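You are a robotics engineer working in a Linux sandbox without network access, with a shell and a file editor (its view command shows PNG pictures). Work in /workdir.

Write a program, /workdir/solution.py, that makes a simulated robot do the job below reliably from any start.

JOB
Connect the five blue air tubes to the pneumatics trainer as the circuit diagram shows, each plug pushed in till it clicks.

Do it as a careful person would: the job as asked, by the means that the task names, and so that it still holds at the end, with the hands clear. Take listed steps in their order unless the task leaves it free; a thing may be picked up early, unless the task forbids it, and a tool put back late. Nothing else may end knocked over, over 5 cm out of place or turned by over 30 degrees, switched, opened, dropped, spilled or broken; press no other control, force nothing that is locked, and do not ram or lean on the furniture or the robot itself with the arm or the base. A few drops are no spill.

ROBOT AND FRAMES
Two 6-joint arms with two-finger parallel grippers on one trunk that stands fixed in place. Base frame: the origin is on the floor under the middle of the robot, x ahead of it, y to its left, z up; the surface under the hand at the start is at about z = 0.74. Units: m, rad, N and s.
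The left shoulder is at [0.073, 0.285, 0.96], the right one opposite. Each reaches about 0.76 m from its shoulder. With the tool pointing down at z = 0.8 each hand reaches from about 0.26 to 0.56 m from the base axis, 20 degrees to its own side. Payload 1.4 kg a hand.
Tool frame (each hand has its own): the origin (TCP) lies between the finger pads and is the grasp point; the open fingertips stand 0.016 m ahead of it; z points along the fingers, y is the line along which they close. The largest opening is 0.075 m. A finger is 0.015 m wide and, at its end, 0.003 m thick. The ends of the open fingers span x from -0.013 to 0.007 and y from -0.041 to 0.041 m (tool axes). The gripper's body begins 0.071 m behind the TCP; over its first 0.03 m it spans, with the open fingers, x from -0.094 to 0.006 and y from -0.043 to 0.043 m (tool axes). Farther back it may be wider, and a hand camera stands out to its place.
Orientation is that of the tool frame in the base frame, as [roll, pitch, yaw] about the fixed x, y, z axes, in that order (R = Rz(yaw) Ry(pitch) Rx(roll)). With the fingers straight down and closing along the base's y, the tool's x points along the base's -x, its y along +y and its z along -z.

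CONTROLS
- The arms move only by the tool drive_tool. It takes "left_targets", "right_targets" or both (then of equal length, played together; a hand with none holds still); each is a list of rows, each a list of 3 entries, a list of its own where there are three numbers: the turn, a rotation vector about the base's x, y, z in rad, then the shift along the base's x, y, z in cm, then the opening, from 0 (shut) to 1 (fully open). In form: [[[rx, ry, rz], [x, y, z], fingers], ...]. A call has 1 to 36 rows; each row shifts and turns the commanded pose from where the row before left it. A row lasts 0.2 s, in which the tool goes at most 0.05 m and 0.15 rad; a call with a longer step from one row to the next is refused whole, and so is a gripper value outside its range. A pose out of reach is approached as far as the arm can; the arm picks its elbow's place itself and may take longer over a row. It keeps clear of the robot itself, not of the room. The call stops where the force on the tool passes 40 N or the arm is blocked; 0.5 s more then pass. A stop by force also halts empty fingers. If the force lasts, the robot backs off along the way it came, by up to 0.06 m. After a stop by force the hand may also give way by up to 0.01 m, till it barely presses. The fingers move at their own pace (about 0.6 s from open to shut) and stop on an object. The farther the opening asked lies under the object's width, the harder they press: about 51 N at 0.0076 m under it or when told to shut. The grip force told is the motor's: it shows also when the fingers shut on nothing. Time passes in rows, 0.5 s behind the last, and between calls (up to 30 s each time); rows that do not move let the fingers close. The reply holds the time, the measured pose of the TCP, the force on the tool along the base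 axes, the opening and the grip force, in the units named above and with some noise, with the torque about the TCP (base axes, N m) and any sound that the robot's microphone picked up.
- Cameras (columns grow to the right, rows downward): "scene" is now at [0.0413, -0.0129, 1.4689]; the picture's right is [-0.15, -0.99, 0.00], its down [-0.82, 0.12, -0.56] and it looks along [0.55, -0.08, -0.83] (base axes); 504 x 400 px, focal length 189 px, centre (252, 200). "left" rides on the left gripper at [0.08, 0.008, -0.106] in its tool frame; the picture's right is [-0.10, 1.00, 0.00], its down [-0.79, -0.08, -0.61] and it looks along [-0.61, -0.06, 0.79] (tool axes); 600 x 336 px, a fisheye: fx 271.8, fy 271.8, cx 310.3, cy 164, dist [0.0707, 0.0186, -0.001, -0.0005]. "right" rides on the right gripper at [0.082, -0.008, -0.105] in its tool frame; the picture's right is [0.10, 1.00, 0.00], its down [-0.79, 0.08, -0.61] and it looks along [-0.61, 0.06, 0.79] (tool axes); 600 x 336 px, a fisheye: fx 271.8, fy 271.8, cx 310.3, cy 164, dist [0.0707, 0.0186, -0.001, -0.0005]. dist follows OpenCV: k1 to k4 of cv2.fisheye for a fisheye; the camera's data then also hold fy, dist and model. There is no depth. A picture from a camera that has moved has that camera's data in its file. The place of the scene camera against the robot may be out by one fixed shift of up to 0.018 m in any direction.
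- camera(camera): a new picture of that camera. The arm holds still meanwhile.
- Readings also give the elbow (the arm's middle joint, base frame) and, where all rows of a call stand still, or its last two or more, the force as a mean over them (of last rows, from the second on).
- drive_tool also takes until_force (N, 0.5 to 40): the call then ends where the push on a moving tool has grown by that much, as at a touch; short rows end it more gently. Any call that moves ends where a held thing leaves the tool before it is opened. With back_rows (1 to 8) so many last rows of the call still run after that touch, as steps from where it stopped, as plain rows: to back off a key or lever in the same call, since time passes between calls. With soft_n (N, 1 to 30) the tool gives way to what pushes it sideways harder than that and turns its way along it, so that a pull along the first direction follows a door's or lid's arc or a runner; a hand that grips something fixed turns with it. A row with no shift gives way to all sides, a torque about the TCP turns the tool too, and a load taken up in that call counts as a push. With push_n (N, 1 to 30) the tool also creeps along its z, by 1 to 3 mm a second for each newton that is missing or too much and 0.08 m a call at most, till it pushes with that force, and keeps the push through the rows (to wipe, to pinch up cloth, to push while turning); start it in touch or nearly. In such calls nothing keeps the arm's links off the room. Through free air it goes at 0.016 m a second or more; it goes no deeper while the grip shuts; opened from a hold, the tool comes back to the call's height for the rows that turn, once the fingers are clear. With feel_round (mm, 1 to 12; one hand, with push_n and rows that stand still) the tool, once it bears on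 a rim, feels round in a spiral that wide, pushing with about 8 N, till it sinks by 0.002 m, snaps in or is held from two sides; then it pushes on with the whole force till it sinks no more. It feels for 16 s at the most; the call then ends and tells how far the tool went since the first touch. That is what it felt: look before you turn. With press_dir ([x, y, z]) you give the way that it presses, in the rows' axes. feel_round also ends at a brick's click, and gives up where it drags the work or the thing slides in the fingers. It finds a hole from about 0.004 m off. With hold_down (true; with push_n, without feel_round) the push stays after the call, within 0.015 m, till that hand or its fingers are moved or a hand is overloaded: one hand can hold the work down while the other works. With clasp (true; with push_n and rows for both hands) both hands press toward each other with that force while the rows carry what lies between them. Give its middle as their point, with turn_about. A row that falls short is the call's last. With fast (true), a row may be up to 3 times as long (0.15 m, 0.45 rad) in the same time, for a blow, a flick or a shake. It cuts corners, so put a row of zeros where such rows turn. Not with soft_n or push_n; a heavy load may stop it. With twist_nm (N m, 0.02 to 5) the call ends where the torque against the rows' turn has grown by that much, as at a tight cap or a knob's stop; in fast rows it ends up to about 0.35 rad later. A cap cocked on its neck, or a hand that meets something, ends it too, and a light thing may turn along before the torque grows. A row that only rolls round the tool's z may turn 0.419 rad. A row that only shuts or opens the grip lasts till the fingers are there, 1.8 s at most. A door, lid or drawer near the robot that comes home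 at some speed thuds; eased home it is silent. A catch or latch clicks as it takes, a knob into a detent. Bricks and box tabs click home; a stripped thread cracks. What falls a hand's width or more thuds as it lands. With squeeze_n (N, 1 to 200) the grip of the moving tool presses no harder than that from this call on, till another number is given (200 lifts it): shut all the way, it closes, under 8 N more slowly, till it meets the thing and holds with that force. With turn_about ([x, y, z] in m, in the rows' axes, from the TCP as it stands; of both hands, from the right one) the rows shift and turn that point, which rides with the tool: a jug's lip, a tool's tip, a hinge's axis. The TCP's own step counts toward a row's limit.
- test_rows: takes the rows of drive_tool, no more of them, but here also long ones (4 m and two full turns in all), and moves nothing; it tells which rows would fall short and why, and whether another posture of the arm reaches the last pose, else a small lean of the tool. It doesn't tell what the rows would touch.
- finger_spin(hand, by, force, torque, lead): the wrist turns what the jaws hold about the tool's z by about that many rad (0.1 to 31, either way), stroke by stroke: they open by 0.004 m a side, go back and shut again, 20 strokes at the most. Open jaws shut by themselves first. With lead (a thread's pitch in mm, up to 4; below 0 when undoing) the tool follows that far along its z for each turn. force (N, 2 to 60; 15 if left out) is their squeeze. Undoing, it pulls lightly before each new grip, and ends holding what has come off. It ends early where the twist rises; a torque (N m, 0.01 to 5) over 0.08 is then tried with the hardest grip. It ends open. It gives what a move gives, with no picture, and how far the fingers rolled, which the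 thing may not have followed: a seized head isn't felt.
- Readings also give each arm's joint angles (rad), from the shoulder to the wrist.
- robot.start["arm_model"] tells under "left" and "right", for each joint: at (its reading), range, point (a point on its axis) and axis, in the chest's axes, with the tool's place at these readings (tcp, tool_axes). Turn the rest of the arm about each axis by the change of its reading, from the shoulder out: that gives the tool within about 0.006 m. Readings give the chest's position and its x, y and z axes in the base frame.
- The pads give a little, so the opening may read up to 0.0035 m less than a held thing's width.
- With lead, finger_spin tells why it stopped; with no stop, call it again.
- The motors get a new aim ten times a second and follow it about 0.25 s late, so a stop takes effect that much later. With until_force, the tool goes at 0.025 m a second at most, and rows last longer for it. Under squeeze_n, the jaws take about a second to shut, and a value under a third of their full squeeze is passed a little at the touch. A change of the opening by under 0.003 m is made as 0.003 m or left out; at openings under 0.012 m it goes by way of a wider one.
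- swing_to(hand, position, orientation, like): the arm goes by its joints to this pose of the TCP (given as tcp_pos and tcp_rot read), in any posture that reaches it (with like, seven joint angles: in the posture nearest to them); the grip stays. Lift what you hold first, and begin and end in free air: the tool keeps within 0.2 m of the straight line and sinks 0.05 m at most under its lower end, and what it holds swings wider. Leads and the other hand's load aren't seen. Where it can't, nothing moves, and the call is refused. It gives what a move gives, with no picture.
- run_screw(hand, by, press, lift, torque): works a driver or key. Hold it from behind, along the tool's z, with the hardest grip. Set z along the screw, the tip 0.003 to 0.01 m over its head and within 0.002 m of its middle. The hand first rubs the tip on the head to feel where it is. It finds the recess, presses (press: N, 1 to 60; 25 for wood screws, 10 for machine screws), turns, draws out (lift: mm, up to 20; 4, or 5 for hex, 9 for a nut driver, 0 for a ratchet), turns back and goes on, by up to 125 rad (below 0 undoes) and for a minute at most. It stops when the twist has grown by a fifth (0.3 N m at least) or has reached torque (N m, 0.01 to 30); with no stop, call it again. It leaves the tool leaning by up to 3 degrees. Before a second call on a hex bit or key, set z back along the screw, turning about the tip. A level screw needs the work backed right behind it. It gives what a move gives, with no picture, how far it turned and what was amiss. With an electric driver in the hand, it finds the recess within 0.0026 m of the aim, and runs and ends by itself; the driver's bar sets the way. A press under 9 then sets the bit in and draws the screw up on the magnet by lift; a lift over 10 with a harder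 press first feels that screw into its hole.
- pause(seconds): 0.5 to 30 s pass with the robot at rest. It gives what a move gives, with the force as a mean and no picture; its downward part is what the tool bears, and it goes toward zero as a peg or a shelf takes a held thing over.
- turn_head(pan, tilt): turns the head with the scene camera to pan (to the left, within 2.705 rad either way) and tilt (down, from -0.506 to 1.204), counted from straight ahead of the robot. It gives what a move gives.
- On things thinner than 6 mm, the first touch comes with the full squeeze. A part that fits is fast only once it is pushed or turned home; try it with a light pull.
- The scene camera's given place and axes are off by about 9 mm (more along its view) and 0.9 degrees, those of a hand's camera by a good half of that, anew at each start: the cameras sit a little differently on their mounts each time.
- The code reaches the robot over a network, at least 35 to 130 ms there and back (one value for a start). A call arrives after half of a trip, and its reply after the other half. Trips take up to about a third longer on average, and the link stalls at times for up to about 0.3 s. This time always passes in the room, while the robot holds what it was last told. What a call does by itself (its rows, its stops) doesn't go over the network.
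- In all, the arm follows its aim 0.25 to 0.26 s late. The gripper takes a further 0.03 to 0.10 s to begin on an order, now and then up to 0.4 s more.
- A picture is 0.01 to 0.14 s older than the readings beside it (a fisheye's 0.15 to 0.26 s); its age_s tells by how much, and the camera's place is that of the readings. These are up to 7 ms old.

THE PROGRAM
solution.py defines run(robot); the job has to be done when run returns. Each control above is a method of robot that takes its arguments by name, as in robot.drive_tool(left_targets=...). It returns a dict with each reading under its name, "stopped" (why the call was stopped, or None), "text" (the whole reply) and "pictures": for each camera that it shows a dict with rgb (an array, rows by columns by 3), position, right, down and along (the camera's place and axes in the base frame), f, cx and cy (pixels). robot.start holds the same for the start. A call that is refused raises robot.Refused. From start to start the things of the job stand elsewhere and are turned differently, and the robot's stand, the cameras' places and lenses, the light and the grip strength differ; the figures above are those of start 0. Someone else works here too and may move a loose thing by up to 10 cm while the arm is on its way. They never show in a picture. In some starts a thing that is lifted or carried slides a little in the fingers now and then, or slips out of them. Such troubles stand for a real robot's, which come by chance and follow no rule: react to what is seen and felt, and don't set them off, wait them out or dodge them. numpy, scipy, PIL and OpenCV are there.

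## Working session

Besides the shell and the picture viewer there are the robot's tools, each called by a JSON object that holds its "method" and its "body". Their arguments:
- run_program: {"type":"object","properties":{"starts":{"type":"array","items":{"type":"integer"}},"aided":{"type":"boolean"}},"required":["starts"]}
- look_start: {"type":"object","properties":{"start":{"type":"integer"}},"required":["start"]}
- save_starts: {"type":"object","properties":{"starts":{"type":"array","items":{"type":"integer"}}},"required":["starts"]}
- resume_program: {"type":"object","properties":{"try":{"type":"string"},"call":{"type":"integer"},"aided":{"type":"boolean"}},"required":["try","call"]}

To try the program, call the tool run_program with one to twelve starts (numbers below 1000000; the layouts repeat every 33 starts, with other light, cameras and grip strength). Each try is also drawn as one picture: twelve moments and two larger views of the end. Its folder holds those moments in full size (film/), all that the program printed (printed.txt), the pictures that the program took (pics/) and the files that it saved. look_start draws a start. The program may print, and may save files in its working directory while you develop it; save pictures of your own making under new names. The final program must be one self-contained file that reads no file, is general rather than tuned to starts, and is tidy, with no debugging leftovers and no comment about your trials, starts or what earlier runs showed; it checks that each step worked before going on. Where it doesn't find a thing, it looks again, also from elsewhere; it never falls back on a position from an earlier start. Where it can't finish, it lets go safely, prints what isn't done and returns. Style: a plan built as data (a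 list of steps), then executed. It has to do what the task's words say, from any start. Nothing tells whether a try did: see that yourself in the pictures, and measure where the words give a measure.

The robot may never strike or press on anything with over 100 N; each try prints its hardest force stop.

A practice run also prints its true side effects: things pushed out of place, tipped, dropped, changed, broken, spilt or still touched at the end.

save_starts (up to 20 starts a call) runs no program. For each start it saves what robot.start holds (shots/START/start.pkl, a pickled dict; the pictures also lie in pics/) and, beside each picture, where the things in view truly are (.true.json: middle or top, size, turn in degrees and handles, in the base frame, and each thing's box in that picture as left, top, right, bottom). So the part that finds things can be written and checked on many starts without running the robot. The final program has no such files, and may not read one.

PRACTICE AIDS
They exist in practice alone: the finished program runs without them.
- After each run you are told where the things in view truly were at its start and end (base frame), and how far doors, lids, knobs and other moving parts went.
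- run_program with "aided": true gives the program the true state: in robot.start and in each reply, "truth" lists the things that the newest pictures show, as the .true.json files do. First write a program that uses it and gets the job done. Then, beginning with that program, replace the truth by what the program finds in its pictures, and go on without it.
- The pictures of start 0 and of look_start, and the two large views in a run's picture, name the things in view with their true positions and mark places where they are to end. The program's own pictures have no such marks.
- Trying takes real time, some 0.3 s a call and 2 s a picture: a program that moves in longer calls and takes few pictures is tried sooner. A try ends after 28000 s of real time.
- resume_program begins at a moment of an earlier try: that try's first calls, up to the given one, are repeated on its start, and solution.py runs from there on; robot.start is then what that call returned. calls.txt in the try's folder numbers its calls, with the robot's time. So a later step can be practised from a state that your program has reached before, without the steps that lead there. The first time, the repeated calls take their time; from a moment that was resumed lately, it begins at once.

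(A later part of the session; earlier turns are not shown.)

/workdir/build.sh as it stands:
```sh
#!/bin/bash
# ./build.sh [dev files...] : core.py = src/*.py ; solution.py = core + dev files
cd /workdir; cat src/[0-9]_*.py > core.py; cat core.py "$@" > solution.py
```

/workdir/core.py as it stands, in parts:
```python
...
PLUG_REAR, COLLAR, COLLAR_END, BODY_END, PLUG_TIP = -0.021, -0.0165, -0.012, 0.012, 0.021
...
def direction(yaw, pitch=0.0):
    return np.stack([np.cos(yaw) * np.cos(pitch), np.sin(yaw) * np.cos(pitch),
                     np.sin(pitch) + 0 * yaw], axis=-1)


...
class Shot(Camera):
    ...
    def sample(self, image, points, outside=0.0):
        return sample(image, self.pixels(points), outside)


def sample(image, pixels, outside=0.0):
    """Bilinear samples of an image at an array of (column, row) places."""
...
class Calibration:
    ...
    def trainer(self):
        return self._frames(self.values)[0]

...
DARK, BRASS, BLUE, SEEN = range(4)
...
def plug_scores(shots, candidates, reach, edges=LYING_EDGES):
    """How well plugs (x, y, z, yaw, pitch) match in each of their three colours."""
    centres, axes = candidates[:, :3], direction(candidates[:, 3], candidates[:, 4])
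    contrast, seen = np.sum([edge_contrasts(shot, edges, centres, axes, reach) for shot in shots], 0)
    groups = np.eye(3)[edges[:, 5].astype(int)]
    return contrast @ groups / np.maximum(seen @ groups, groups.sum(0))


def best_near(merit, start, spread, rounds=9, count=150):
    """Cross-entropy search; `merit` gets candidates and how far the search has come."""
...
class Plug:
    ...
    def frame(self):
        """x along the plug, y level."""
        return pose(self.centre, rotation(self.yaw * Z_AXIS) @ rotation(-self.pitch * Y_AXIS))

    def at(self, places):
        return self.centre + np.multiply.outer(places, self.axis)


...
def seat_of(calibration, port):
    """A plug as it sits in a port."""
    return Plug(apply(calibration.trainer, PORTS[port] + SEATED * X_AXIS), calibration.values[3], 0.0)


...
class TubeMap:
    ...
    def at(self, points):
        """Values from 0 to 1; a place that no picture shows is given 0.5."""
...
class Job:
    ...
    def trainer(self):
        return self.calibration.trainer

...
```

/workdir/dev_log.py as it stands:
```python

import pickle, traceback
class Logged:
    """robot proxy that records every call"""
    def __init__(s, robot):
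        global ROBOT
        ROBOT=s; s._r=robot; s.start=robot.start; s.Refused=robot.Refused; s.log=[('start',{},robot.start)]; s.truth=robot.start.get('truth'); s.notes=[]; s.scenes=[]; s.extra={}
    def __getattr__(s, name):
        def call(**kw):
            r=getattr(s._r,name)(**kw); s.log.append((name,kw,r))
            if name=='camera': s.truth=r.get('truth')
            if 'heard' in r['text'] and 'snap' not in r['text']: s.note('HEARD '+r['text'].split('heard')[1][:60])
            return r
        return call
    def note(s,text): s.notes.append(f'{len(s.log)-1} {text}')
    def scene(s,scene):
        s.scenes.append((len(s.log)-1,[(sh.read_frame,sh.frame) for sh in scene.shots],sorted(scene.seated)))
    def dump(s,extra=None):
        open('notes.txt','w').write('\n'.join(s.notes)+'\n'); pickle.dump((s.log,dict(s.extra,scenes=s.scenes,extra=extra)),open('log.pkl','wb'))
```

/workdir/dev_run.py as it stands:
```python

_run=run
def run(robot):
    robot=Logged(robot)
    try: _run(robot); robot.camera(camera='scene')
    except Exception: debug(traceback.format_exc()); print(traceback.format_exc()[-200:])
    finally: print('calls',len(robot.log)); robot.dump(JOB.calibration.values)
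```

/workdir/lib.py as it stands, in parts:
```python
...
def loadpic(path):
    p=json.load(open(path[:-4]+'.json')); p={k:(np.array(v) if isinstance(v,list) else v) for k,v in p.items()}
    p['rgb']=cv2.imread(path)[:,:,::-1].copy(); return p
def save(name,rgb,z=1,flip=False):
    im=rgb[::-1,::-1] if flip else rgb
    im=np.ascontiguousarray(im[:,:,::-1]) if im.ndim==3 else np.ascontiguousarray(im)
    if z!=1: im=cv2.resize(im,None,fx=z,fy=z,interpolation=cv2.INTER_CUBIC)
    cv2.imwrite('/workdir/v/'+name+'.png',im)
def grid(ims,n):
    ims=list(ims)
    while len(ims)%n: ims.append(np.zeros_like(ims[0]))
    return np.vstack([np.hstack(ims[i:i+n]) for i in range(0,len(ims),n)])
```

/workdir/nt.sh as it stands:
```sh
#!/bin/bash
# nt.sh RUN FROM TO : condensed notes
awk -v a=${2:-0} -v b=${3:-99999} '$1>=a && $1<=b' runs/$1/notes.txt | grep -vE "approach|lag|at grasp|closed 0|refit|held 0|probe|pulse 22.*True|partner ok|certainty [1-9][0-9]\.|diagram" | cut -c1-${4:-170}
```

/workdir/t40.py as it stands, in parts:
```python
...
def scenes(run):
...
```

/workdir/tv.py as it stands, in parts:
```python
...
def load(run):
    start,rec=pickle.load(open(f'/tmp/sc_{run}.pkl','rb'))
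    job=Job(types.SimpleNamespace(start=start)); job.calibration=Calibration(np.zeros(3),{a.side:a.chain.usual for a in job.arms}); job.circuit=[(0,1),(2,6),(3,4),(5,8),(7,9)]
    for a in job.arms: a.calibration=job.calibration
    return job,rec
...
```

```bash
cd /workdir && cat t40.py; cat src/4_grasp.py; sed -n 178,420p src/2_plugs.py
```

```text
"""t40.py CORE RUN... : matching against truth on all survey scenes of aided runs"""
import sys,pickle,types,time,importlib,numpy as np
core=importlib.import_module(sys.argv[1]); globals().update({k:v for k,v in vars(core).items() if not k.startswith('_')})
def scenes(run):
    log,ex=pickle.load(open(f'runs/{run}/log.pkl','rb'))
    job=Job(types.SimpleNamespace(start=log[0][2])); job.calibration=Calibration(np.zeros(3),{a.side:a.chain.usual for a in job.arms}); job.circuit=[(0,1),(2,6),(3,4),(5,8),(7,9)]
    job.calibration.values=ex['extra']
    for a in job.arms: a.calibration=job.calibration
    for call,frames,seated in ex['scenes']:
        cams=[i for i in range(call+1) if log[i][0]=='camera'][-len(frames):]; shots=[]
        for i,(rf,f) in zip(cams,frames):
            side=log[i][1]['camera']; arm=job.arms[side=='right']; s=Shot(log[i][2]['pictures'][side]); s.frame=f
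            free=gripper_mask(s,arm.camera_in_tool@job.calibration.mount(side),log[i-1][2][side+'_opening']); s.layers=colour_layers(s,job.calibration.table,free); shots.append(s)
        job.seated=set(seated); job.busy=arm
        T=max(([t for t in (log[i][2].get('truth') or []) if t['name']=='tube plug'] for i in cams),key=len)
        yield call,job,shots,T
if __name__=='__main__':
  for run in sys.argv[2:]:
    n=bad=0; t0=time.time(); last=None
    for call,job,shots,T in scenes(run):
        C=np.array([t['centre'] for t in T])
        if len(T)%2 or not T or (last is not None and last.shape==C.shape and abs(last-C).max()<0.002): continue
        last=C
        sc=Scene(shots,job.calibration,job.seated,[p for p in job.circuit if job.is_done(p)]); n+=1
        ix={p:int(np.linalg.norm(C-p.centre,axis=1).argmin()) for p in sc.plugs if np.linalg.norm(C-p.centre,axis=1).min()<0.012}
        msg=[]
        for p in sc.open_ends:
            if p not in ix: continue
            q=sc.partner.get(p); seen=(ix[p]^1) in ix.values(); S='S' if p not in sc.loose else ''
            if q is None and seen: msg.append(f'{S}{ix[p]} single')
            elif q is not None and ix.get(q,ix[p]^1)!=ix[p]^1: msg.append(f'{S}{ix[p]} WRONG{"" if seen else "(hidden)"} c{sc.certainty(p):.0f}')
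        if msg: print(run,call,msg)
    print(run,n,'scenes',round((time.time()-t0)/max(n,1),1),'s',flush=True)
# ---------------------------------------------------------------- grasps

@dataclass
class Grasp:
    """A way to take a plug: the hand's tilt against it, the place along it, the opening.

    The plug then goes into `port`, or the hand drags it through the poses of `way`.
    """
    arm: Arm
    plug: Plug
    tilt: float = 0.45
    place: float = -0.01
    gap: float = 0.03
    cost: float = 0.0
    port: int = None
    way: list = None

    @property
    def hand(self):
        """The tool's pose, with the fingertips level with the plug's underside."""
        lowest = 0.016 * np.cos(self.tilt) + 0.0055 * np.sin(self.tilt)
        return self.plug.frame @ hand_pose([self.place, 0, lowest - PLUG_RADIUS], self.tilt)

    def hindrance(self, obstacles, table):
        """How deep the fingers, on their way down, would come into other things."""
        hand = self.hand
        x, y, z = apply(inverse(hand), obstacles[:, :3]).T
        radius, kind = obstacles[:, 3:].T
        front = np.interp(z, [-0.035, -0.01, 0.0085, 0.016], [-0.046, -0.024, -0.0125, -0.005])
        thickness = np.interp(z, [-0.062, -0.03, -0.008, 0.016], [0.025, 0.012, 0.004, 0.003])
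        beside = np.max([front - x, x - 0.0055, z - 0.016], 0) - radius
        outside = abs(y) - self.gap / 2 - radius
        struck = np.maximum(beside, outside - np.where(kind == RIGID, thickness, 0.003))
        brushed = np.maximum(beside, outside - thickness)
        corners = [[x, side * (self.gap / 2 + 0.004), z] for side in (-1, 1)
                   for x, z in ((0.0055, 0.016), (-0.0125, 0.0085), (-0.024, -0.01))]
        to_trainer = -apply(inverse(table) @ hand, corners)[:, 0].max()
        overhang = apply(inverse(table) @ hand, HAND_OUTLINE)[:, 1].max() - SIDE_ROOM
        return (max(0.003 - min(struck.min(initial=1), to_trainer), 0)
                + 0.15 * max(0.003 - brushed.min(initial=1), 0) + 0.2 * max(overhang, 0))


def best_grasp(arm, plug, obstacles, table, tilts, places=(-0.010, -0.006, -0.014)):
    """The least hindered grasp; `tilts` gives the extra cost of each tilt that may be used."""
    grasps = []
    for tilt, extra in tilts.items():
        room = arm.room(Grasp(arm, plug, tilt).hand)
        if room > 0.02:
            for place, gap in itertools.product(places, (0.03, 0.024, 0.019)):
                grasp = Grasp(arm, plug, tilt, place, gap)
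                depth = grasp.hindrance(obstacles, table)
                grasp.cost = (400 * depth + 1000 * max(depth - 0.005, 0) + extra + 2 * max(0.15 - room, 0)
                              + 40 * abs(place - places[0]) + 20 * (0.03 - gap))
                grasps.append(grasp)
    return min(grasps, key=lambda grasp: grasp.cost, default=None)


def crowding(plug, obstacles, table):
    """How badly a plug would lie that is expected somewhere near the given place."""
    return 150 * Grasp(None, plug, gap=0.045).hindrance(obstacles, table)


def drag_cost(start, end, obstacles):
    """The cost of moving shut fingers over the table: the way, and how far they push hanging tubes."""
    fixed = obstacles[obstacles[:, 4] != LOOSE]
    way = np.linspace(start[:2, 3], end[:2, 3], 20)
    gaps = np.linalg.norm(way[:, None] - fixed[:, :2], axis=-1) - fixed[:, 3] - 0.01
    touching = np.maximum.accumulate((gaps < 0).any(1))
    length = np.linalg.norm(way[-1] - way[0])
    pushed = length * touching.mean()
    return (3 * length + 30 * pushed + 200 * max(pushed - 0.035, 0)
            + 20 * (gaps[:, fixed[:, 4] == RIGID] < 0.005).any())


class TipSearch:
    """Where the held plug's tip truly is against where it is thought to be, as weighted guesses.

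    The camera leaves most doubt along its line of sight; each touch at the port narrows it.
    """

    MOUTH_RADIUS, FACE_RADIUS = 0.0025, 0.008
    MOUTH_DEPTH, FACE_DEPTH, WALL_DEPTH = 0.0039, 0.002, 0.013

    def __init__(self, sight, count=6000):
        random = np.random.default_rng(0)

        def scatter(usual, rare):
            spread = np.where(random.random((count, 1)) < 0.8, usual, rare)
            return spread * random.normal(size=spread.shape)

        self.errors = scatter([0.0012], [0.005]) * sight + scatter([0.0009] * 3, [0.0025] * 3)
        self.weights = np.full(count, 1 / count)

    def _radii(self, tip):
        return np.linalg.norm((tip + self.errors)[:, 1:], axis=1)

    def _weigh(self, likelihood):
        self.weights = self.weights * likelihood / (self.weights @ likelihood)

    def chance(self, tip):
        """That the tip, thought to be at this place, is in the port's mouth."""
        return self.weights @ (self._radii(tip) < self.MOUTH_RADIUS)

    def best_aim(self):
        aims = -self.errors[np.random.default_rng(0).choice(len(self.weights), 150, p=self.weights)]
        near = self.weights * (self._radii(max(aims, key=self.chance)) < self.MOUTH_RADIUS)
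        return -near @ self.errors / near.sum()

    def touched(self, tip):
        radii = self._radii(tip)
        depths = np.select([radii < self.MOUTH_RADIUS, radii < self.FACE_RADIUS],
                           [self.MOUTH_DEPTH, self.FACE_DEPTH], self.WALL_DEPTH)
        self._weigh(np.exp(-0.5 * ((tip[0] + self.errors[:, 0] - depths) / 0.0007) ** 2) + 0.003)

    def missed(self, tip):
        self._weigh(np.where(self._radii(tip) < self.MOUTH_RADIUS, 0.08, 1))


                scores = plug_scores(shots, candidates, 3.0)
                scores = scores.min(1) + scores.mean(1) - 3 * (heights - heights.min())
                best = candidates[scores.argmax()]
                guesses.append((Plug(best[:3], best[3], 0.0, scores.max()), origin, ray))
    plugs = list(known)
    for guess, origin, ray in sorted(guesses, key=lambda guess: -guess[0].score):
        collars = np.reshape([plug.at(COLLAR) for plug in plugs], (-1, 3))
        if guess.score > 0.25 and (np.linalg.norm(np.cross(collars - origin, ray), axis=1) > 0.008).all():
            plug = fit_plug(shots, guess, table_z)
            least = 0.3 if apply(inverse(table), plug.centre)[0] < 0 else 0.45
            if plug.score > least and (np.linalg.norm(collars - plug.at(COLLAR), axis=1) > 0.008).all():
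                plugs.append(plug)
    return plugs[len(known):]


class TubeMap:
    """For each cell of the space over the table, how surely a tube passes through it."""

    CELL = np.array([0.002, 0.002, 0.003])

    def __init__(self, shots, table):
        self.corner = table[:3, 3] + [-0.40, -0.85, TUBE_RADIUS]
        self.shape = np.array([225, 550, 44])
        self.layers = [(shot, np.dstack([blurred(shot.layers[..., BLUE], 1.0), shot.layers[..., SEEN]]))
                       for shot in shots]
        self.cells = np.full(self.shape, np.nan, np.float32)

    def at(self, points):
        """Values from 0 to 1; a place that no picture shows is given 0.5."""
        index = np.round((points - self.corner) / self.CELL).astype(int)
        inside = ((index >= 0) & (index < self.shape)).all(-1)
        flat = np.ravel_multi_index(np.moveaxis(index, -1, 0), self.shape, mode="clip")
        new = np.unique(flat[np.isnan(self.cells.flat[flat])])
        if len(new):
            self.cells.flat[new] = self.measure(
                self.corner + np.column_stack(np.unravel_index(new, self.shape)) * self.CELL)
        return self.cells.flat[flat] * inside

    def measure(self, points):
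        blue, seen = np.moveaxis([shot.sample(layers, points) for shot, layers in self.layers], -1, 0)
        return np.exp(((seen * np.log(blue + 0.1)).sum(0) + 0.3 * np.log(0.5)) / (seen.sum(0) + 0.3)) / 1.1


def follow_tube(tube_map, start, ends, beam=1200):
    """Cheapest smooth blue curves of a tube's length from one plug: {other plug: (cost, points)}.

    Under the key None is the curve that stays on blue the longest, wherever it ends.
    """
    step = TRACE_STEP
    turns, rises = np.array(list(itertools.product([0, -0.08, 0.08, -0.18, 0.18, -0.34, 0.34], [0, -0.12, 0.12]))
                            + list(itertools.product([0, -0.2, 0.2], [-0.28, 0.28]))).T
    places, costs = start.at([PLUG_REAR]), np.zeros(1)
    yaws, pitches, bends = np.array([start.yaw + np.pi]), np.array([-start.pitch]), np.zeros(1)
    floor, history, found = tube_map.corner[2], [], {}

    def path(index):
        points = []
        for earlier, links in history[::-1]:
            points.append(earlier[index])
            index = links[index]
        return np.array([start.at(PLUG_REAR)] + points[::-1])

    for count in range(1, int((TUBE_LENGTH + 0.02) / step)):
        parents = np.repeat(np.arange(len(costs)), len(turns))
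        turn, rise = np.tile(turns, len(costs)), np.tile(rises, len(costs))
        yaws, pitches = yaws[parents] + turn, pitches[parents] + rise
        places = places[parents] + step * direction(yaws, pitches)
        costs = (costs[parents] + 3 * turn ** 2 + 6 * (turn - bends[parents]) ** 2 + 5 * rise ** 2
                 + 2 * abs(places[:, 2] - floor) - np.log(tube_map.at(places) + 0.05))
        bends = 0.6 * bends[parents] + 0.4 * turn
        order = np.argsort(costs)[:6 * beam]
        order = order[costs[order] < costs[order[0]] + 25]
        cells = np.column_stack([places[order] / [0.0025, 0.0025, 0.004], yaws[order] / 0.12, pitches[order] / 0.2])
        keys = np.round(cells).astype(np.int64) @ 1000 ** np.arange(5)
        keep = order[np.sort(np.unique(keys, return_index=True)[1])[:beam]]
        places, costs, yaws, pitches, bends = (values[keep] for values in (places, costs, yaws, pitches, bends))
        history.append((places, parents[keep]))
        if count >= 8 and costs[0] - 0.65 * count < found.get(None, (np.inf,))[0]:
            found[None] = (costs[0] - 0.65 * count, path(0))
        for end in ends if count * step > TUBE_LENGTH - 0.03 else ():
            gap = end.at(PLUG_REAR) - places
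            ahead = gap @ end.axis
            askew = wrapped(yaws + np.pi * (np.cos(pitches) < 0) - end.yaw)
            total = (costs + 0.3 * (TUBE_LENGTH / step - count) + ((gap ** 2).sum(1) - ahead ** 2) / 0.003 ** 2
                     + (askew / 0.25) ** 2 + 100 * (abs(ahead) > step)
                     + ((count * step + ahead - TUBE_LENGTH) / LENGTH_SPREAD) ** 2)
            best = total.argmin()
            if total[best] < min(costs[best] + 50, found.get(end, (np.inf,))[0]):
                found[end] = (total[best], path(best))
    return found


def cheapest_matching(plugs, costs):
    """Total cost and pairs of the best matching; a plug may stay single at a price."""
    if not plugs:
        return 0.0, []
    first, *rest = plugs
    total, pairs = cheapest_matching(rest, costs)
    choices = [(total + SINGLE_COST, pairs)]
    for other in rest:
        if (first, other) in costs:
            total, pairs = cheapest_matching([plug for plug in rest if plug is not other], costs)
            choices.append((total + costs[first, other], pairs + [(first, other)]))
    return min(choices, key=lambda choice: choice[0])


class Scene:
    """The plugs and tubes that a few pictures show, and which plugs belong together."""

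    def __init__(self, shots, calibration, seated, joined):
        self.shots, self.table = shots, calibration.table
        self.seated = {port: seat_of(calibration, port) for port in seated}
        self.loose = find_plugs(shots, self.table, list(self.seated.values()))
        self.plugs = self.loose + list(self.seated.values())
        self.partner = {self.seated[a]: self.seated[b] for pair in joined for a, b in (pair, pair[::-1])}
        self.open_ends = [plug for plug in self.plugs if plug not in self.partner]
        tube_map = TubeMap(shots, self.table)
        self.traces = {}
        for plug in self.plugs:
            ends = [self.partner[plug]] if plug in self.partner else self.open_ends
            self.traces[plug] = follow_tube(tube_map, plug, [end for end in ends if end is not plug])
        costs = {pair: self.link_cost(*pair) for pair in itertools.permutations(self.open_ends, 2)}
        self.costs = {pair: cost for pair, cost in costs.items() if cost < 2 * SINGLE_COST}
        self.total, pairs = cheapest_matching(self.open_ends, self.costs)
        single = tuple(plug for plug in self.open_ends if not any(plug in pair for pair in pairs))
        if len(self.plugs) == len(PORTS) and len(single) == 2 and self.within_reach(*single):
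            pairs.append(single)
        self.partner.update(pairs + [pair[::-1] for pair in pairs])

    def within_reach(self, one, other):
        """Whether one tube could join two plugs of which one at least is loose."""
        apart = np.linalg.norm(one.at(PLUG_REAR) - other.at(PLUG_REAR))
        return apart < TUBE_LENGTH and (one in self.loose or other in self.loose)

    def is_unused(self, plug):
        """Whether a loose plug's other end is surely in no port."""
        if plug in self.partner:
            return self.partner[plug] in self.loose
        return not any(self.within_reach(plug, seat) for seat in self.seated.values() if seat not in self.partner)

    def link_cost(self, one, other):
        """How unlikely two plugs are the ends of one tube; a part of it may be hidden."""
        found = [self.traces[a][b][0] for a, b in ((one, other), (other, one)) if b in self.traces[a]]
        costs = [np.mean(found) + 4 * (2 - len(found))] if found else [np.inf]
        apart = np.linalg.norm(one.centre - other.centre)
        if apart < 0.15 and one in self.loose and other in self.loose and not found:
            costs.append(40 + 50 * abs(apart - TUBE_SPAN) + 3 * abs(wrapped(one.yaw - other.yaw)))
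        count = round(TUBE_LENGTH / TRACE_STEP)
        first, second = (self.traces[plug][None][1][:count] for plug in (one, other))
        overlap = max(len(first) + len(second) - count, 1)
        unseen = TRACE_STEP * (count + overlap - len(first) - len(second))
        if np.linalg.norm(first[-overlap:] - second[-overlap:][::-1], axis=1).mean() < unseen + 0.045:
            costs.append(42 + 20 * unseen)
        return min(costs)

    def certainty(self, plug):
        """How much dearer the best matching is in which this plug has another partner or none."""
        link = {plug, self.partner.get(plug)}
        others = {pair: cost for pair, cost in self.costs.items() if set(pair) != link}
        return cheapest_matching(self.open_ends, others)[0] - self.total

    def curve(self, plug):
        """The tube from a plug on, to its end if that was found."""
        traces = self.traces[plug]
        return traces.get(self.partner.get(plug), traces[None])[1]

    def is_left_end(self, plug):
        """Whether the tube's bow runs to the right, seen from behind the plug."""
        if plug in self.partner and self.partner[plug] not in self.traces[plug]:
            return apply(inverse(plug.frame), self.partner[plug].centre)[1] < 0
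        steps = np.diff(self.curve(plug), axis=0)
        return wrapped(np.diff(np.arctan2(steps[:, 1], steps[:, 0]))).sum() > 0

    def handles(self, plug, near, far):
        """Places to hold a plug's tube between two lengths of it, as made-up plugs.

        Each comes with its length, and the yaw in which the tube runs on from there.
        """
        curve = self.curve(plug)
        for k in range(round(near / TRACE_STEP), min(len(curve) - 2, round(far / TRACE_STEP)), 3):
            x, y, _ = curve[k + 2] - curve[k - 2]
            centre = np.r_[curve[k, :2], max(curve[k, 2] - 0.004, self.table[2, 3] + PLUG_RADIUS - 0.001)]
            for way in (1, -1):
                yield Plug(centre, np.arctan2(way * y, way * x), 0.0), k * TRACE_STEP, np.arctan2(y, x)

    def obstacles(self, plug, whole_tube=False):
        """Balls (x, y, z, radius, kind) of everything but a plug and its half, or all, of the tube."""
        balls = [np.zeros((0, 5))]
        for other in self.plugs:
            is_partner = other is self.partner.get(plug)
            if other is plug or (is_partner and whole_tube):
                continue
            is_loose = other in self.loose
            hangs = not is_loose and self.partner.get(other) not in self.loose
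            balls.append([[*centre, PLUG_RADIUS, LOOSE if is_loose else RIGID]
                          for centre in other.at(np.linspace(-0.017, 0.013, 7))])
            balls.append([[*centre, TUBE_RADIUS, HANGING if hangs else LOOSE]
                          for centre in self.curve(other)[:26 if is_partner else 36]])
        return np.vstack(balls)
```

```bash
cd /workdir && export OMP_NUM_THREADS=1 OPENBLAS_NUM_THREADS=1; cat > t50.py <<'EOF'
import sys; runs=sys.argv[2:]; out=sys.argv[1]; sys.argv[1:]=['core']
from t40 import *
rows=[]
def depth(shots,seat):
    def placed(m):
        yaws=seat.yaw+m[:,1]; pitch=m[:,2]
        tips=seat.at(PLUG_TIP-0.004)+m[:,:1]*seat.axis
        return np.c_[tips-(PLUG_TIP-0.004)*direction(yaws,pitch),yaws,pitch]
    def merit(m,stage): return plug_scores(shots,placed(m),2.6-1.2*stage)@[0.3,0.4,0.3]-0.3*abs(m[:,2])
    m=best_near(merit,np.zeros(3),[0.003,0.06,0.02],rounds=7)
    return m,merit(m[None],1)[0]
for run in runs:
    for call,job,shots,T in scenes(run):
        face=round(job.trainer[0,3]/0.05-0.8)*0.05+0.04
        for port in job.seated:
            seat=seat_of(job.calibration,port)
            views=sum(shot.sample(shot.layers,seat.at(COLLAR))[SEEN] for shot in shots)
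            t=min(T,key=lambda t:np.linalg.norm(t['centre']-seat.centre),default=None)
            if t is None or views<1.5 or np.linalg.norm(t['centre']-seat.centre)>0.01: continue
            m,s=depth(shots,seat); cy=np.mean([sh.frame[1,3] for sh in shots])
            rows.append((run,call,port,round((t['centre'][0]-face)*1e3),m[0]*1e3,m[1],m[2],s,views,seat.centre[1]-cy,(seat.centre[0]-face)*1e3,shots[0].frame[1,3]))
pickle.dump(rows,open(out,'wb'))
EOF
R=$(ls runs/0{23,29,30,31,32}_*/log.pkl | cut -d/ -f2); A=$(echo "$R" | awk 'NR%2'); B=$(echo "$R" | awk 'NR%2==0'); (python3 t50.py /tmp/d1.pkl $A &  python3 t50.py /tmp/d2.pkl $B; wait); cat > t51.py <<'EOF'
import pickle,numpy as np
rows=pickle.load(open('/tmp/d1.pkl','rb'))+pickle.load(open('/tmp/d2.pkl','rb'))
A=np.array([r[1:] for r in rows],float)
for lo,hi in ((0,0.1),(0.1,0.2),(0.2,0.3),(0.3,1)):
  for d in (-11,-12,-13,-14):
    k=(A[:,2]==d)&(abs(A[:,8])>=lo)&(abs(A[:,8])<hi)&(A[:,6]>0.45)
    if k.any(): print(lo,d,k.sum(),np.percentile(A[k,3],[0,1,5,50,95,99,100]).round(2),'score',np.percentile(A[k,6],[5,50]).round(2))
print((A[:,6]>0.45).mean())
EOF
python3 t51.py
```

```text
0 -11 258 [-3.87 -1.79 -0.95  0.24  1.93  2.96  3.11] score [0.51 0.6 ]
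0 -12 110 [-1.43 -1.33 -0.92  0.2   1.82  2.31  2.33] score [0.54 0.64]
0 -13 4 [-2.78 -2.73 -2.49 -0.72 -0.64 -0.64 -0.64] score [0.65 0.7 ]
0.1 -11 356 [-3.07 -2.07 -1.51 -0.23  1.48  2.52  3.45] score [0.54 0.62]
0.1 -12 131 [-1.82 -1.74 -1.19 -0.2   1.46  2.58  5.06] score [0.49 0.62]
0.1 -13 1 [-0.65 -0.65 -0.65 -0.65 -0.65 -0.65 -0.65] score [0.69 0.69]
0.2 -11 417 [-2.54 -2.12 -1.63 -0.19  1.45  2.44  3.41] score [0.54 0.62]
0.2 -12 102 [-2.74 -2.42 -1.74 -0.57  1.03  1.59  2.68] score [0.54 0.62]
0.2 -13 2 [-0.47 -0.46 -0.44 -0.11  0.21  0.23  0.24] score [0.63 0.63]
0.3 -11 549 [-3.91 -3.23 -1.94 -0.53  0.89  1.79  3.03] score [0.54 0.63]
0.3 -12 51 [-3.06 -3.06 -2.62 -1.18  0.44  1.61  1.71] score [0.59 0.64]
0.3 -13 1 [-1.69 -1.69 -1.69 -1.69 -1.69 -1.69 -1.69] score [0.66 0.66]
0.9929859719438878
```

```bash
cd /workdir && ./build.sh dev_log.py dev_run.py
```

```text
(no output)
```

{"method": "run_program", "body": {"starts": [1132,1108], "aided": true}}

```text
start 1132: the program ran to its end; ended at 921 s after 718 calls; force stops 0; side effects: none; picture: runs/042_start1132/film.png
truly, at the start (base frame, m): blue air tube middle [0.401, 0.287, 0.744]; tube plug middle [0.515, 0.29, 0.746], turned -110.0 degrees; tube plug middle [0.487, 0.211, 0.746], turned -110.0 degrees; blue air tube middle [0.389, -0.003, 0.744]; tube plug middle [0.461, 0.086, 0.746], turned -61.0 degrees; tube plug middle [0.502, 0.013, 0.746], turned -60.0 degrees; blue air tube middle [0.384, -0.116, 0.744]; tube plug middle [0.49, -0.08, 0.746], turned -90.0 degrees; tube plug middle [0.49, -0.164, 0.746], turned -90.0 degrees; blue air tube middle [0.301, -0.196, 0.744]; tube plug middle [0.412, -0.168, 0.746], turned -98.0 degrees; tube plug middle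 [0.401, -0.252, 0.746], turned -98.0 degrees; blue air tube middle [0.396, -0.323, 0.744]; tube plug middle [0.503, -0.283, 0.746], turned -91.0 degrees; tube plug middle [0.501, -0.367, 0.746], turned -91.0 degrees
truly, at the end (base frame, m): blue air tube middle [0.424, 0.165, 0.766]; tube plug middle [0.529, 0.205, 0.784], turned -90.0 degrees; tube plug middle [0.529, 0.125, 0.784], turned -90.0 degrees; blue air tube middle [0.425, 0.002, 0.764]; tube plug middle [0.529, 0.035, 0.785], turned -91.0 degrees; tube plug middle [0.529, -0.037, 0.785], turned -91.0 degrees; blue air tube middle [0.445, -0.162, 0.767]; tube plug middle [0.528, -0.083, 0.785], turned -89.0 degrees; tube plug middle [0.528, -0.268, 0.785], turned -92.0 degrees; blue air tube middle [0.45, -0.032, 0.771]; tube plug middle [0.528, 0.079, 0.785], turned -87.0 degrees; tube plug middle [0.528, -0.152, 0.785], turned -92.0 degrees; blue air tube middle [0.431, -0.294, 0.767]; tube plug middle [0.528, -0.198, 0.784], turned -89.0 degrees; tube plug middle [0.528, -0.391, 0.784], turned -93.0 degrees
All five tubes are connected.
calls 719

start 1108: the program ran to its end; ended at 712 s after 535 calls; force stops 0; side effects: none; picture: runs/042_start1108/film.png
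truly, at the start (base frame, m): blue air tube middle [0.266, 0.042, 0.747]; tube plug middle [0.338, 0.129, 0.746], turned -59.0 degrees; tube plug middle [0.366, 0.077, 0.747], turned -47.0 degrees; blue air tube middle [0.286, -0.011, 0.745]; tube plug middle [0.413, -0.014, 0.746], turned -112.0 degrees; tube plug middle [0.33, -0.127, 0.747], turned -136.0 degrees; blue air tube middle [0.349, -0.113, 0.744]; tube plug middle [0.445, -0.048, 0.746], turned -77.0 degrees; tube plug middle [0.463, -0.142, 0.746], turned -83.0 degrees; blue air tube middle [0.264, -0.245, 0.748]; tube plug middle [0.307, -0.148, 0.751], turned -46.0 degrees; tube plug middle [0.354, -0.178, 0.746], turned -34.0 degrees; blue air tube middle [0.252, -0.231, 0.745]; tube plug middle [0.351, -0.286, 0.747], turned -141.0 degrees; tube plug middle [0.285, -0.341, 0.746], turned -142.0 degrees; circuit diagram middle [0.652, -0.113, 0.873], turned -92.0 degrees
truly, at the end (base frame, m): blue air tube middle [0.374, 0.164, 0.767]; tube plug middle [0.479, 0.205, 0.784], turned -90.0 degrees; tube plug middle [0.479, 0.125, 0.785], turned -90.0 degrees; blue air tube middle [0.374, 0.001, 0.77]; tube plug middle [0.479, 0.035, 0.785], turned -92.0 degrees; tube plug middle [0.479, -0.037, 0.785], turned -91.0 degrees; blue air tube middle [0.387, -0.037, 0.775]; tube plug middle [0.479, 0.079, 0.785], turned -88.0 degrees; tube plug middle [0.478, -0.151, 0.785], turned -94.0 degrees; blue air tube middle [0.38, -0.177, 0.769]; tube plug middle [0.478, -0.083, 0.784], turned -88.0 degrees; tube plug middle [0.479, -0.268, 0.785], turned -91.0 degrees; blue air tube middle [0.383, -0.292, 0.764]; tube plug middle [0.479, -0.198, 0.785], turned -88.0 degrees; tube plug middle [0.478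, -0.392, 0.785], turned -91.0 degrees
While connecting yellow OUT to cylinder A: the right hand does not get where it should
All five tubes are connected.
calls 536
```

```bash
cd /workdir; for r in 042_start1132 042_start1108; do echo $r; ./nt.sh $r | grep -E "GRASP|TROUBLE|HEARD|stopped|resync|no grasp|WRONG|NOT FOUND|pulse" | cut -c1-160; done
```

```text
042_start1132
45 GRASP [0, 1] left 0 [-0.024  0.086  0.004] -0.3474 0.45 -0.01 0.03 0.2585 None
85 GRASP [0, 1] left 1 [-0.026 -0.09   0.004] -0.1235 0.45 -0.01 0.03 0.0 None
120 GRASP [3, 4] left 3 [-0.08  -0.118  0.006] 0.518 0.45 -0.01 0.03 0.6463 None
160 GRASP [3, 4] right None [-0.081 -0.261  0.005] -0.2533 0.0 -0.0 0.024 1.1211 (2, array([-0.07, -0.02,  0.  , -0.  , -0.  , -0.65]))
182 GRASP [3, 4] right 4 [-0.106 -0.311  0.008] -0.8629 0.45 -0.014 0.019 2.3116 None
221 GRASP [2, 6] right 6 [-0.138 -0.458  0.005] -0.1314 0.45 -0.01 0.03 3.0441 None
261 partner WRONG [-19.   -0.8 -38.1] -22.6593
261 no grasp
269 partner WRONG [-19.1  -0.8 -38.1] -19.8278
269 GRASP [6, 2] right None [-0.185 -0.325  0.009] 0.6106 0.0 0.0 0.03 -0.9 (3, array([0.05, 0.06, 0.01, 0.  , 0.  , 0.19]))
295 GRASP [6, 2] right None [-0.105 -0.28   0.005] -0.4237 0.0 -0.0 0.019 2.2606 (2, array([-0.09, -0.02,  0.  ,  0.  ,  0.  ,  1.73]))
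321 GRASP [6, 2] left 2 [-0.135 -0.194  0.009] 1.051 0.6 -0.006 0.019 4.0603 None
354 pulse 22 [3.5 0.1 0. ] False
355 pulse 26 [7.8 0.2 1. ] True
368 GRASP [5, 8] right None [-0.178 -0.304  0.005] 1.2584 0.0 -0.0 0.03 3.5005 (2, array([ 0.01,  0.01,  0.  , -0.  ,  0.  , -1.2 ]))
392 GRASP [5, 8] right 8 [-0.055 -0.276  0.006] 0.1923 0.45 -0.01 0.03 0.5906 None
435 GRASP [8, 5] right None [-0.161 -0.324  0.011] 0.8119 0.0 -0.0 0.03 1.8819 (2, array([-0.04, -0.07,  0.  , -0.  , -0.  ,  0.23]))
457 GRASP [8, 5] right 5 [-0.151 -0.294  0.007] 1.1998 0.45 -0.014 0.019 2.0806 None
481 resync [ -9.1  -2.2  -6.9 -17.1  44.2   7.4]
549 GRASP [7, 9] right 9 [-0.039 -0.572  0.007] -0.0235 0.45 -0.01 0.03 1.0687 None
576 pulse 22 [ 3.6 -1.5  0.3] False
577 stopped right stopped in row 9 (right hand): the arm was blocked; the commanded pose is now the measured one
577 pulse 26 [ 5.7 -0.6 -0.5] True
589 GRASP [9, 7] right None [-0.102 -0.49   0.006] 0.4975 0.0 -0.0 0.03 0.8895 (2, array([-0.05,  0.01,  0.  ,  0.  ,  0.  ,  0.4 ]))
610 GRASP [9, 7] right 7 [-0.119 -0.448  0.007] 0.9162 0.45 -0.01 0.03 0.0 None
629 resync [-11.4  -3.8  -5.7 -22.7  36.1   8.5]
630 resync [ -8.   -4.9  -5.8 -19.1  29.6   7.9]
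042_start1108
45 GRASP [0, 1] left 1 [-0.124 -0.128  0.007] 0.7574 0.45 -0.01 0.03 0.1449 None
70 pulse 22 [ 3.5  0.1 -0.2] False
71 pulse 26 [7.7 0.2 0. ] True
83 GRASP [1, 0] left 0 [-0.039  0.022  0.006] 0.2533 0.45 -0.01 0.03 0.0 None
118 GRASP [3, 4] left 3 [-0.077 -0.218  0.005] -0.3848 0.45 -0.01 0.03 0.1454 None
156 GRASP [3, 4] right 4 [-0.162 -0.336  0.007] -1.1198 0.45 -0.014 0.03 1.8327 None
202 GRASP [2, 6] right 6 [-0.027 -0.347  0.006] 0.0918 0.45 -0.01 0.03 1.5315 None
239 GRASP [6, 2] left None [-0.128 -0.266  0.005] -2.6871 0.0 -0.0 0.019 1.6499 (2, array([-0.05, -0.  ,  0.  , -0.  ,  0.  ,  0.55]))
266 GRASP [6, 2] right 2 [-0.129 -0.201  0.004] 1.0126 0.6 -0.01 0.03 0.15 None
302 GRASP [5, 8] right 8 [-0.134 -0.383  0.006] 0.9552 0.45 -0.01 0.03 0.2701 None
342 PARTNER NOT FOUND [ 0.151 -0.177  0.675]
342 no grasp
350 PARTNER NOT FOUND [ 0.151 -0.177  0.675]
350 GRASP [8, 5] right None [-0.272 -0.455  0.01 ] 2.28 0.0 0.0 0.03 -1.4 (3, array([ 0.14,  0.11,  0.01,  0.  ,  0.  , -1.48]))
351 resync [ 4.4  1.5 26.2 10.5 -2.2 -7.2]
352 resync [ 4.4  1.4 26.2 10.5 -2.2 -7.2]
353 resync [ 4.4  1.4 26.2 10.5 -2.2 -7.2]
354 resync [ 4.3  1.4 26.2 10.5 -2.2 -7.2]
355 resync [ 4.3  1.4 26.1 10.5 -2.2 -7.2]
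355 TROUBLE the right hand does not get where it should
359 resync [ 2.6  2.2 10.8  5.8 -5.1  6.3]
367 PARTNER NOT FOUND [ 0.151 -0.177  0.675]
367 GRASP [8, 5] right None [-0.26  -0.465  0.015] -0.7015 0.0 0.0 0.03 -0.55 (3, array([ 0.13,  0.1 ,  0.  ,  0.  ,  0.  , -0.8 ]))
396 GRASP [8, 5] right 5 [-0.058 -0.28   0.007] 0.7157 0.45 -0.01 0.03 0.0 None
433 GRASP [7, 9] right 7 [-0.133 -0.565  0.008] -1.7051 0.45 -0.01 0.03 0.4853 None
483 GRASP [7, 9] right 9 [-0.203 -0.505  0.007] -1.5445 0.45 -0.01 0.03 0.0 None
```

```bash
cd /workdir && python3 - <<'EOF'
import lib,cv2,numpy as np
ims=[]
for n in ['273_right','315_right','322_right','342_right','349_right','369_right','375_right','395_right','402_right','417_right','424_right','445_right','457_left','473_right','485_left']:
    im=np.ascontiguousarray(lib.loadpic(f'runs/039_start1132/pics/{n}.png')['rgb'][::-1,::-1]); cv2.putText(im,n,(5,20),0,0.6,(255,255,0),2); ims.append(im)
lib.save('a',lib.grid(ims,3))
EOF
```

```text
(no output)
```

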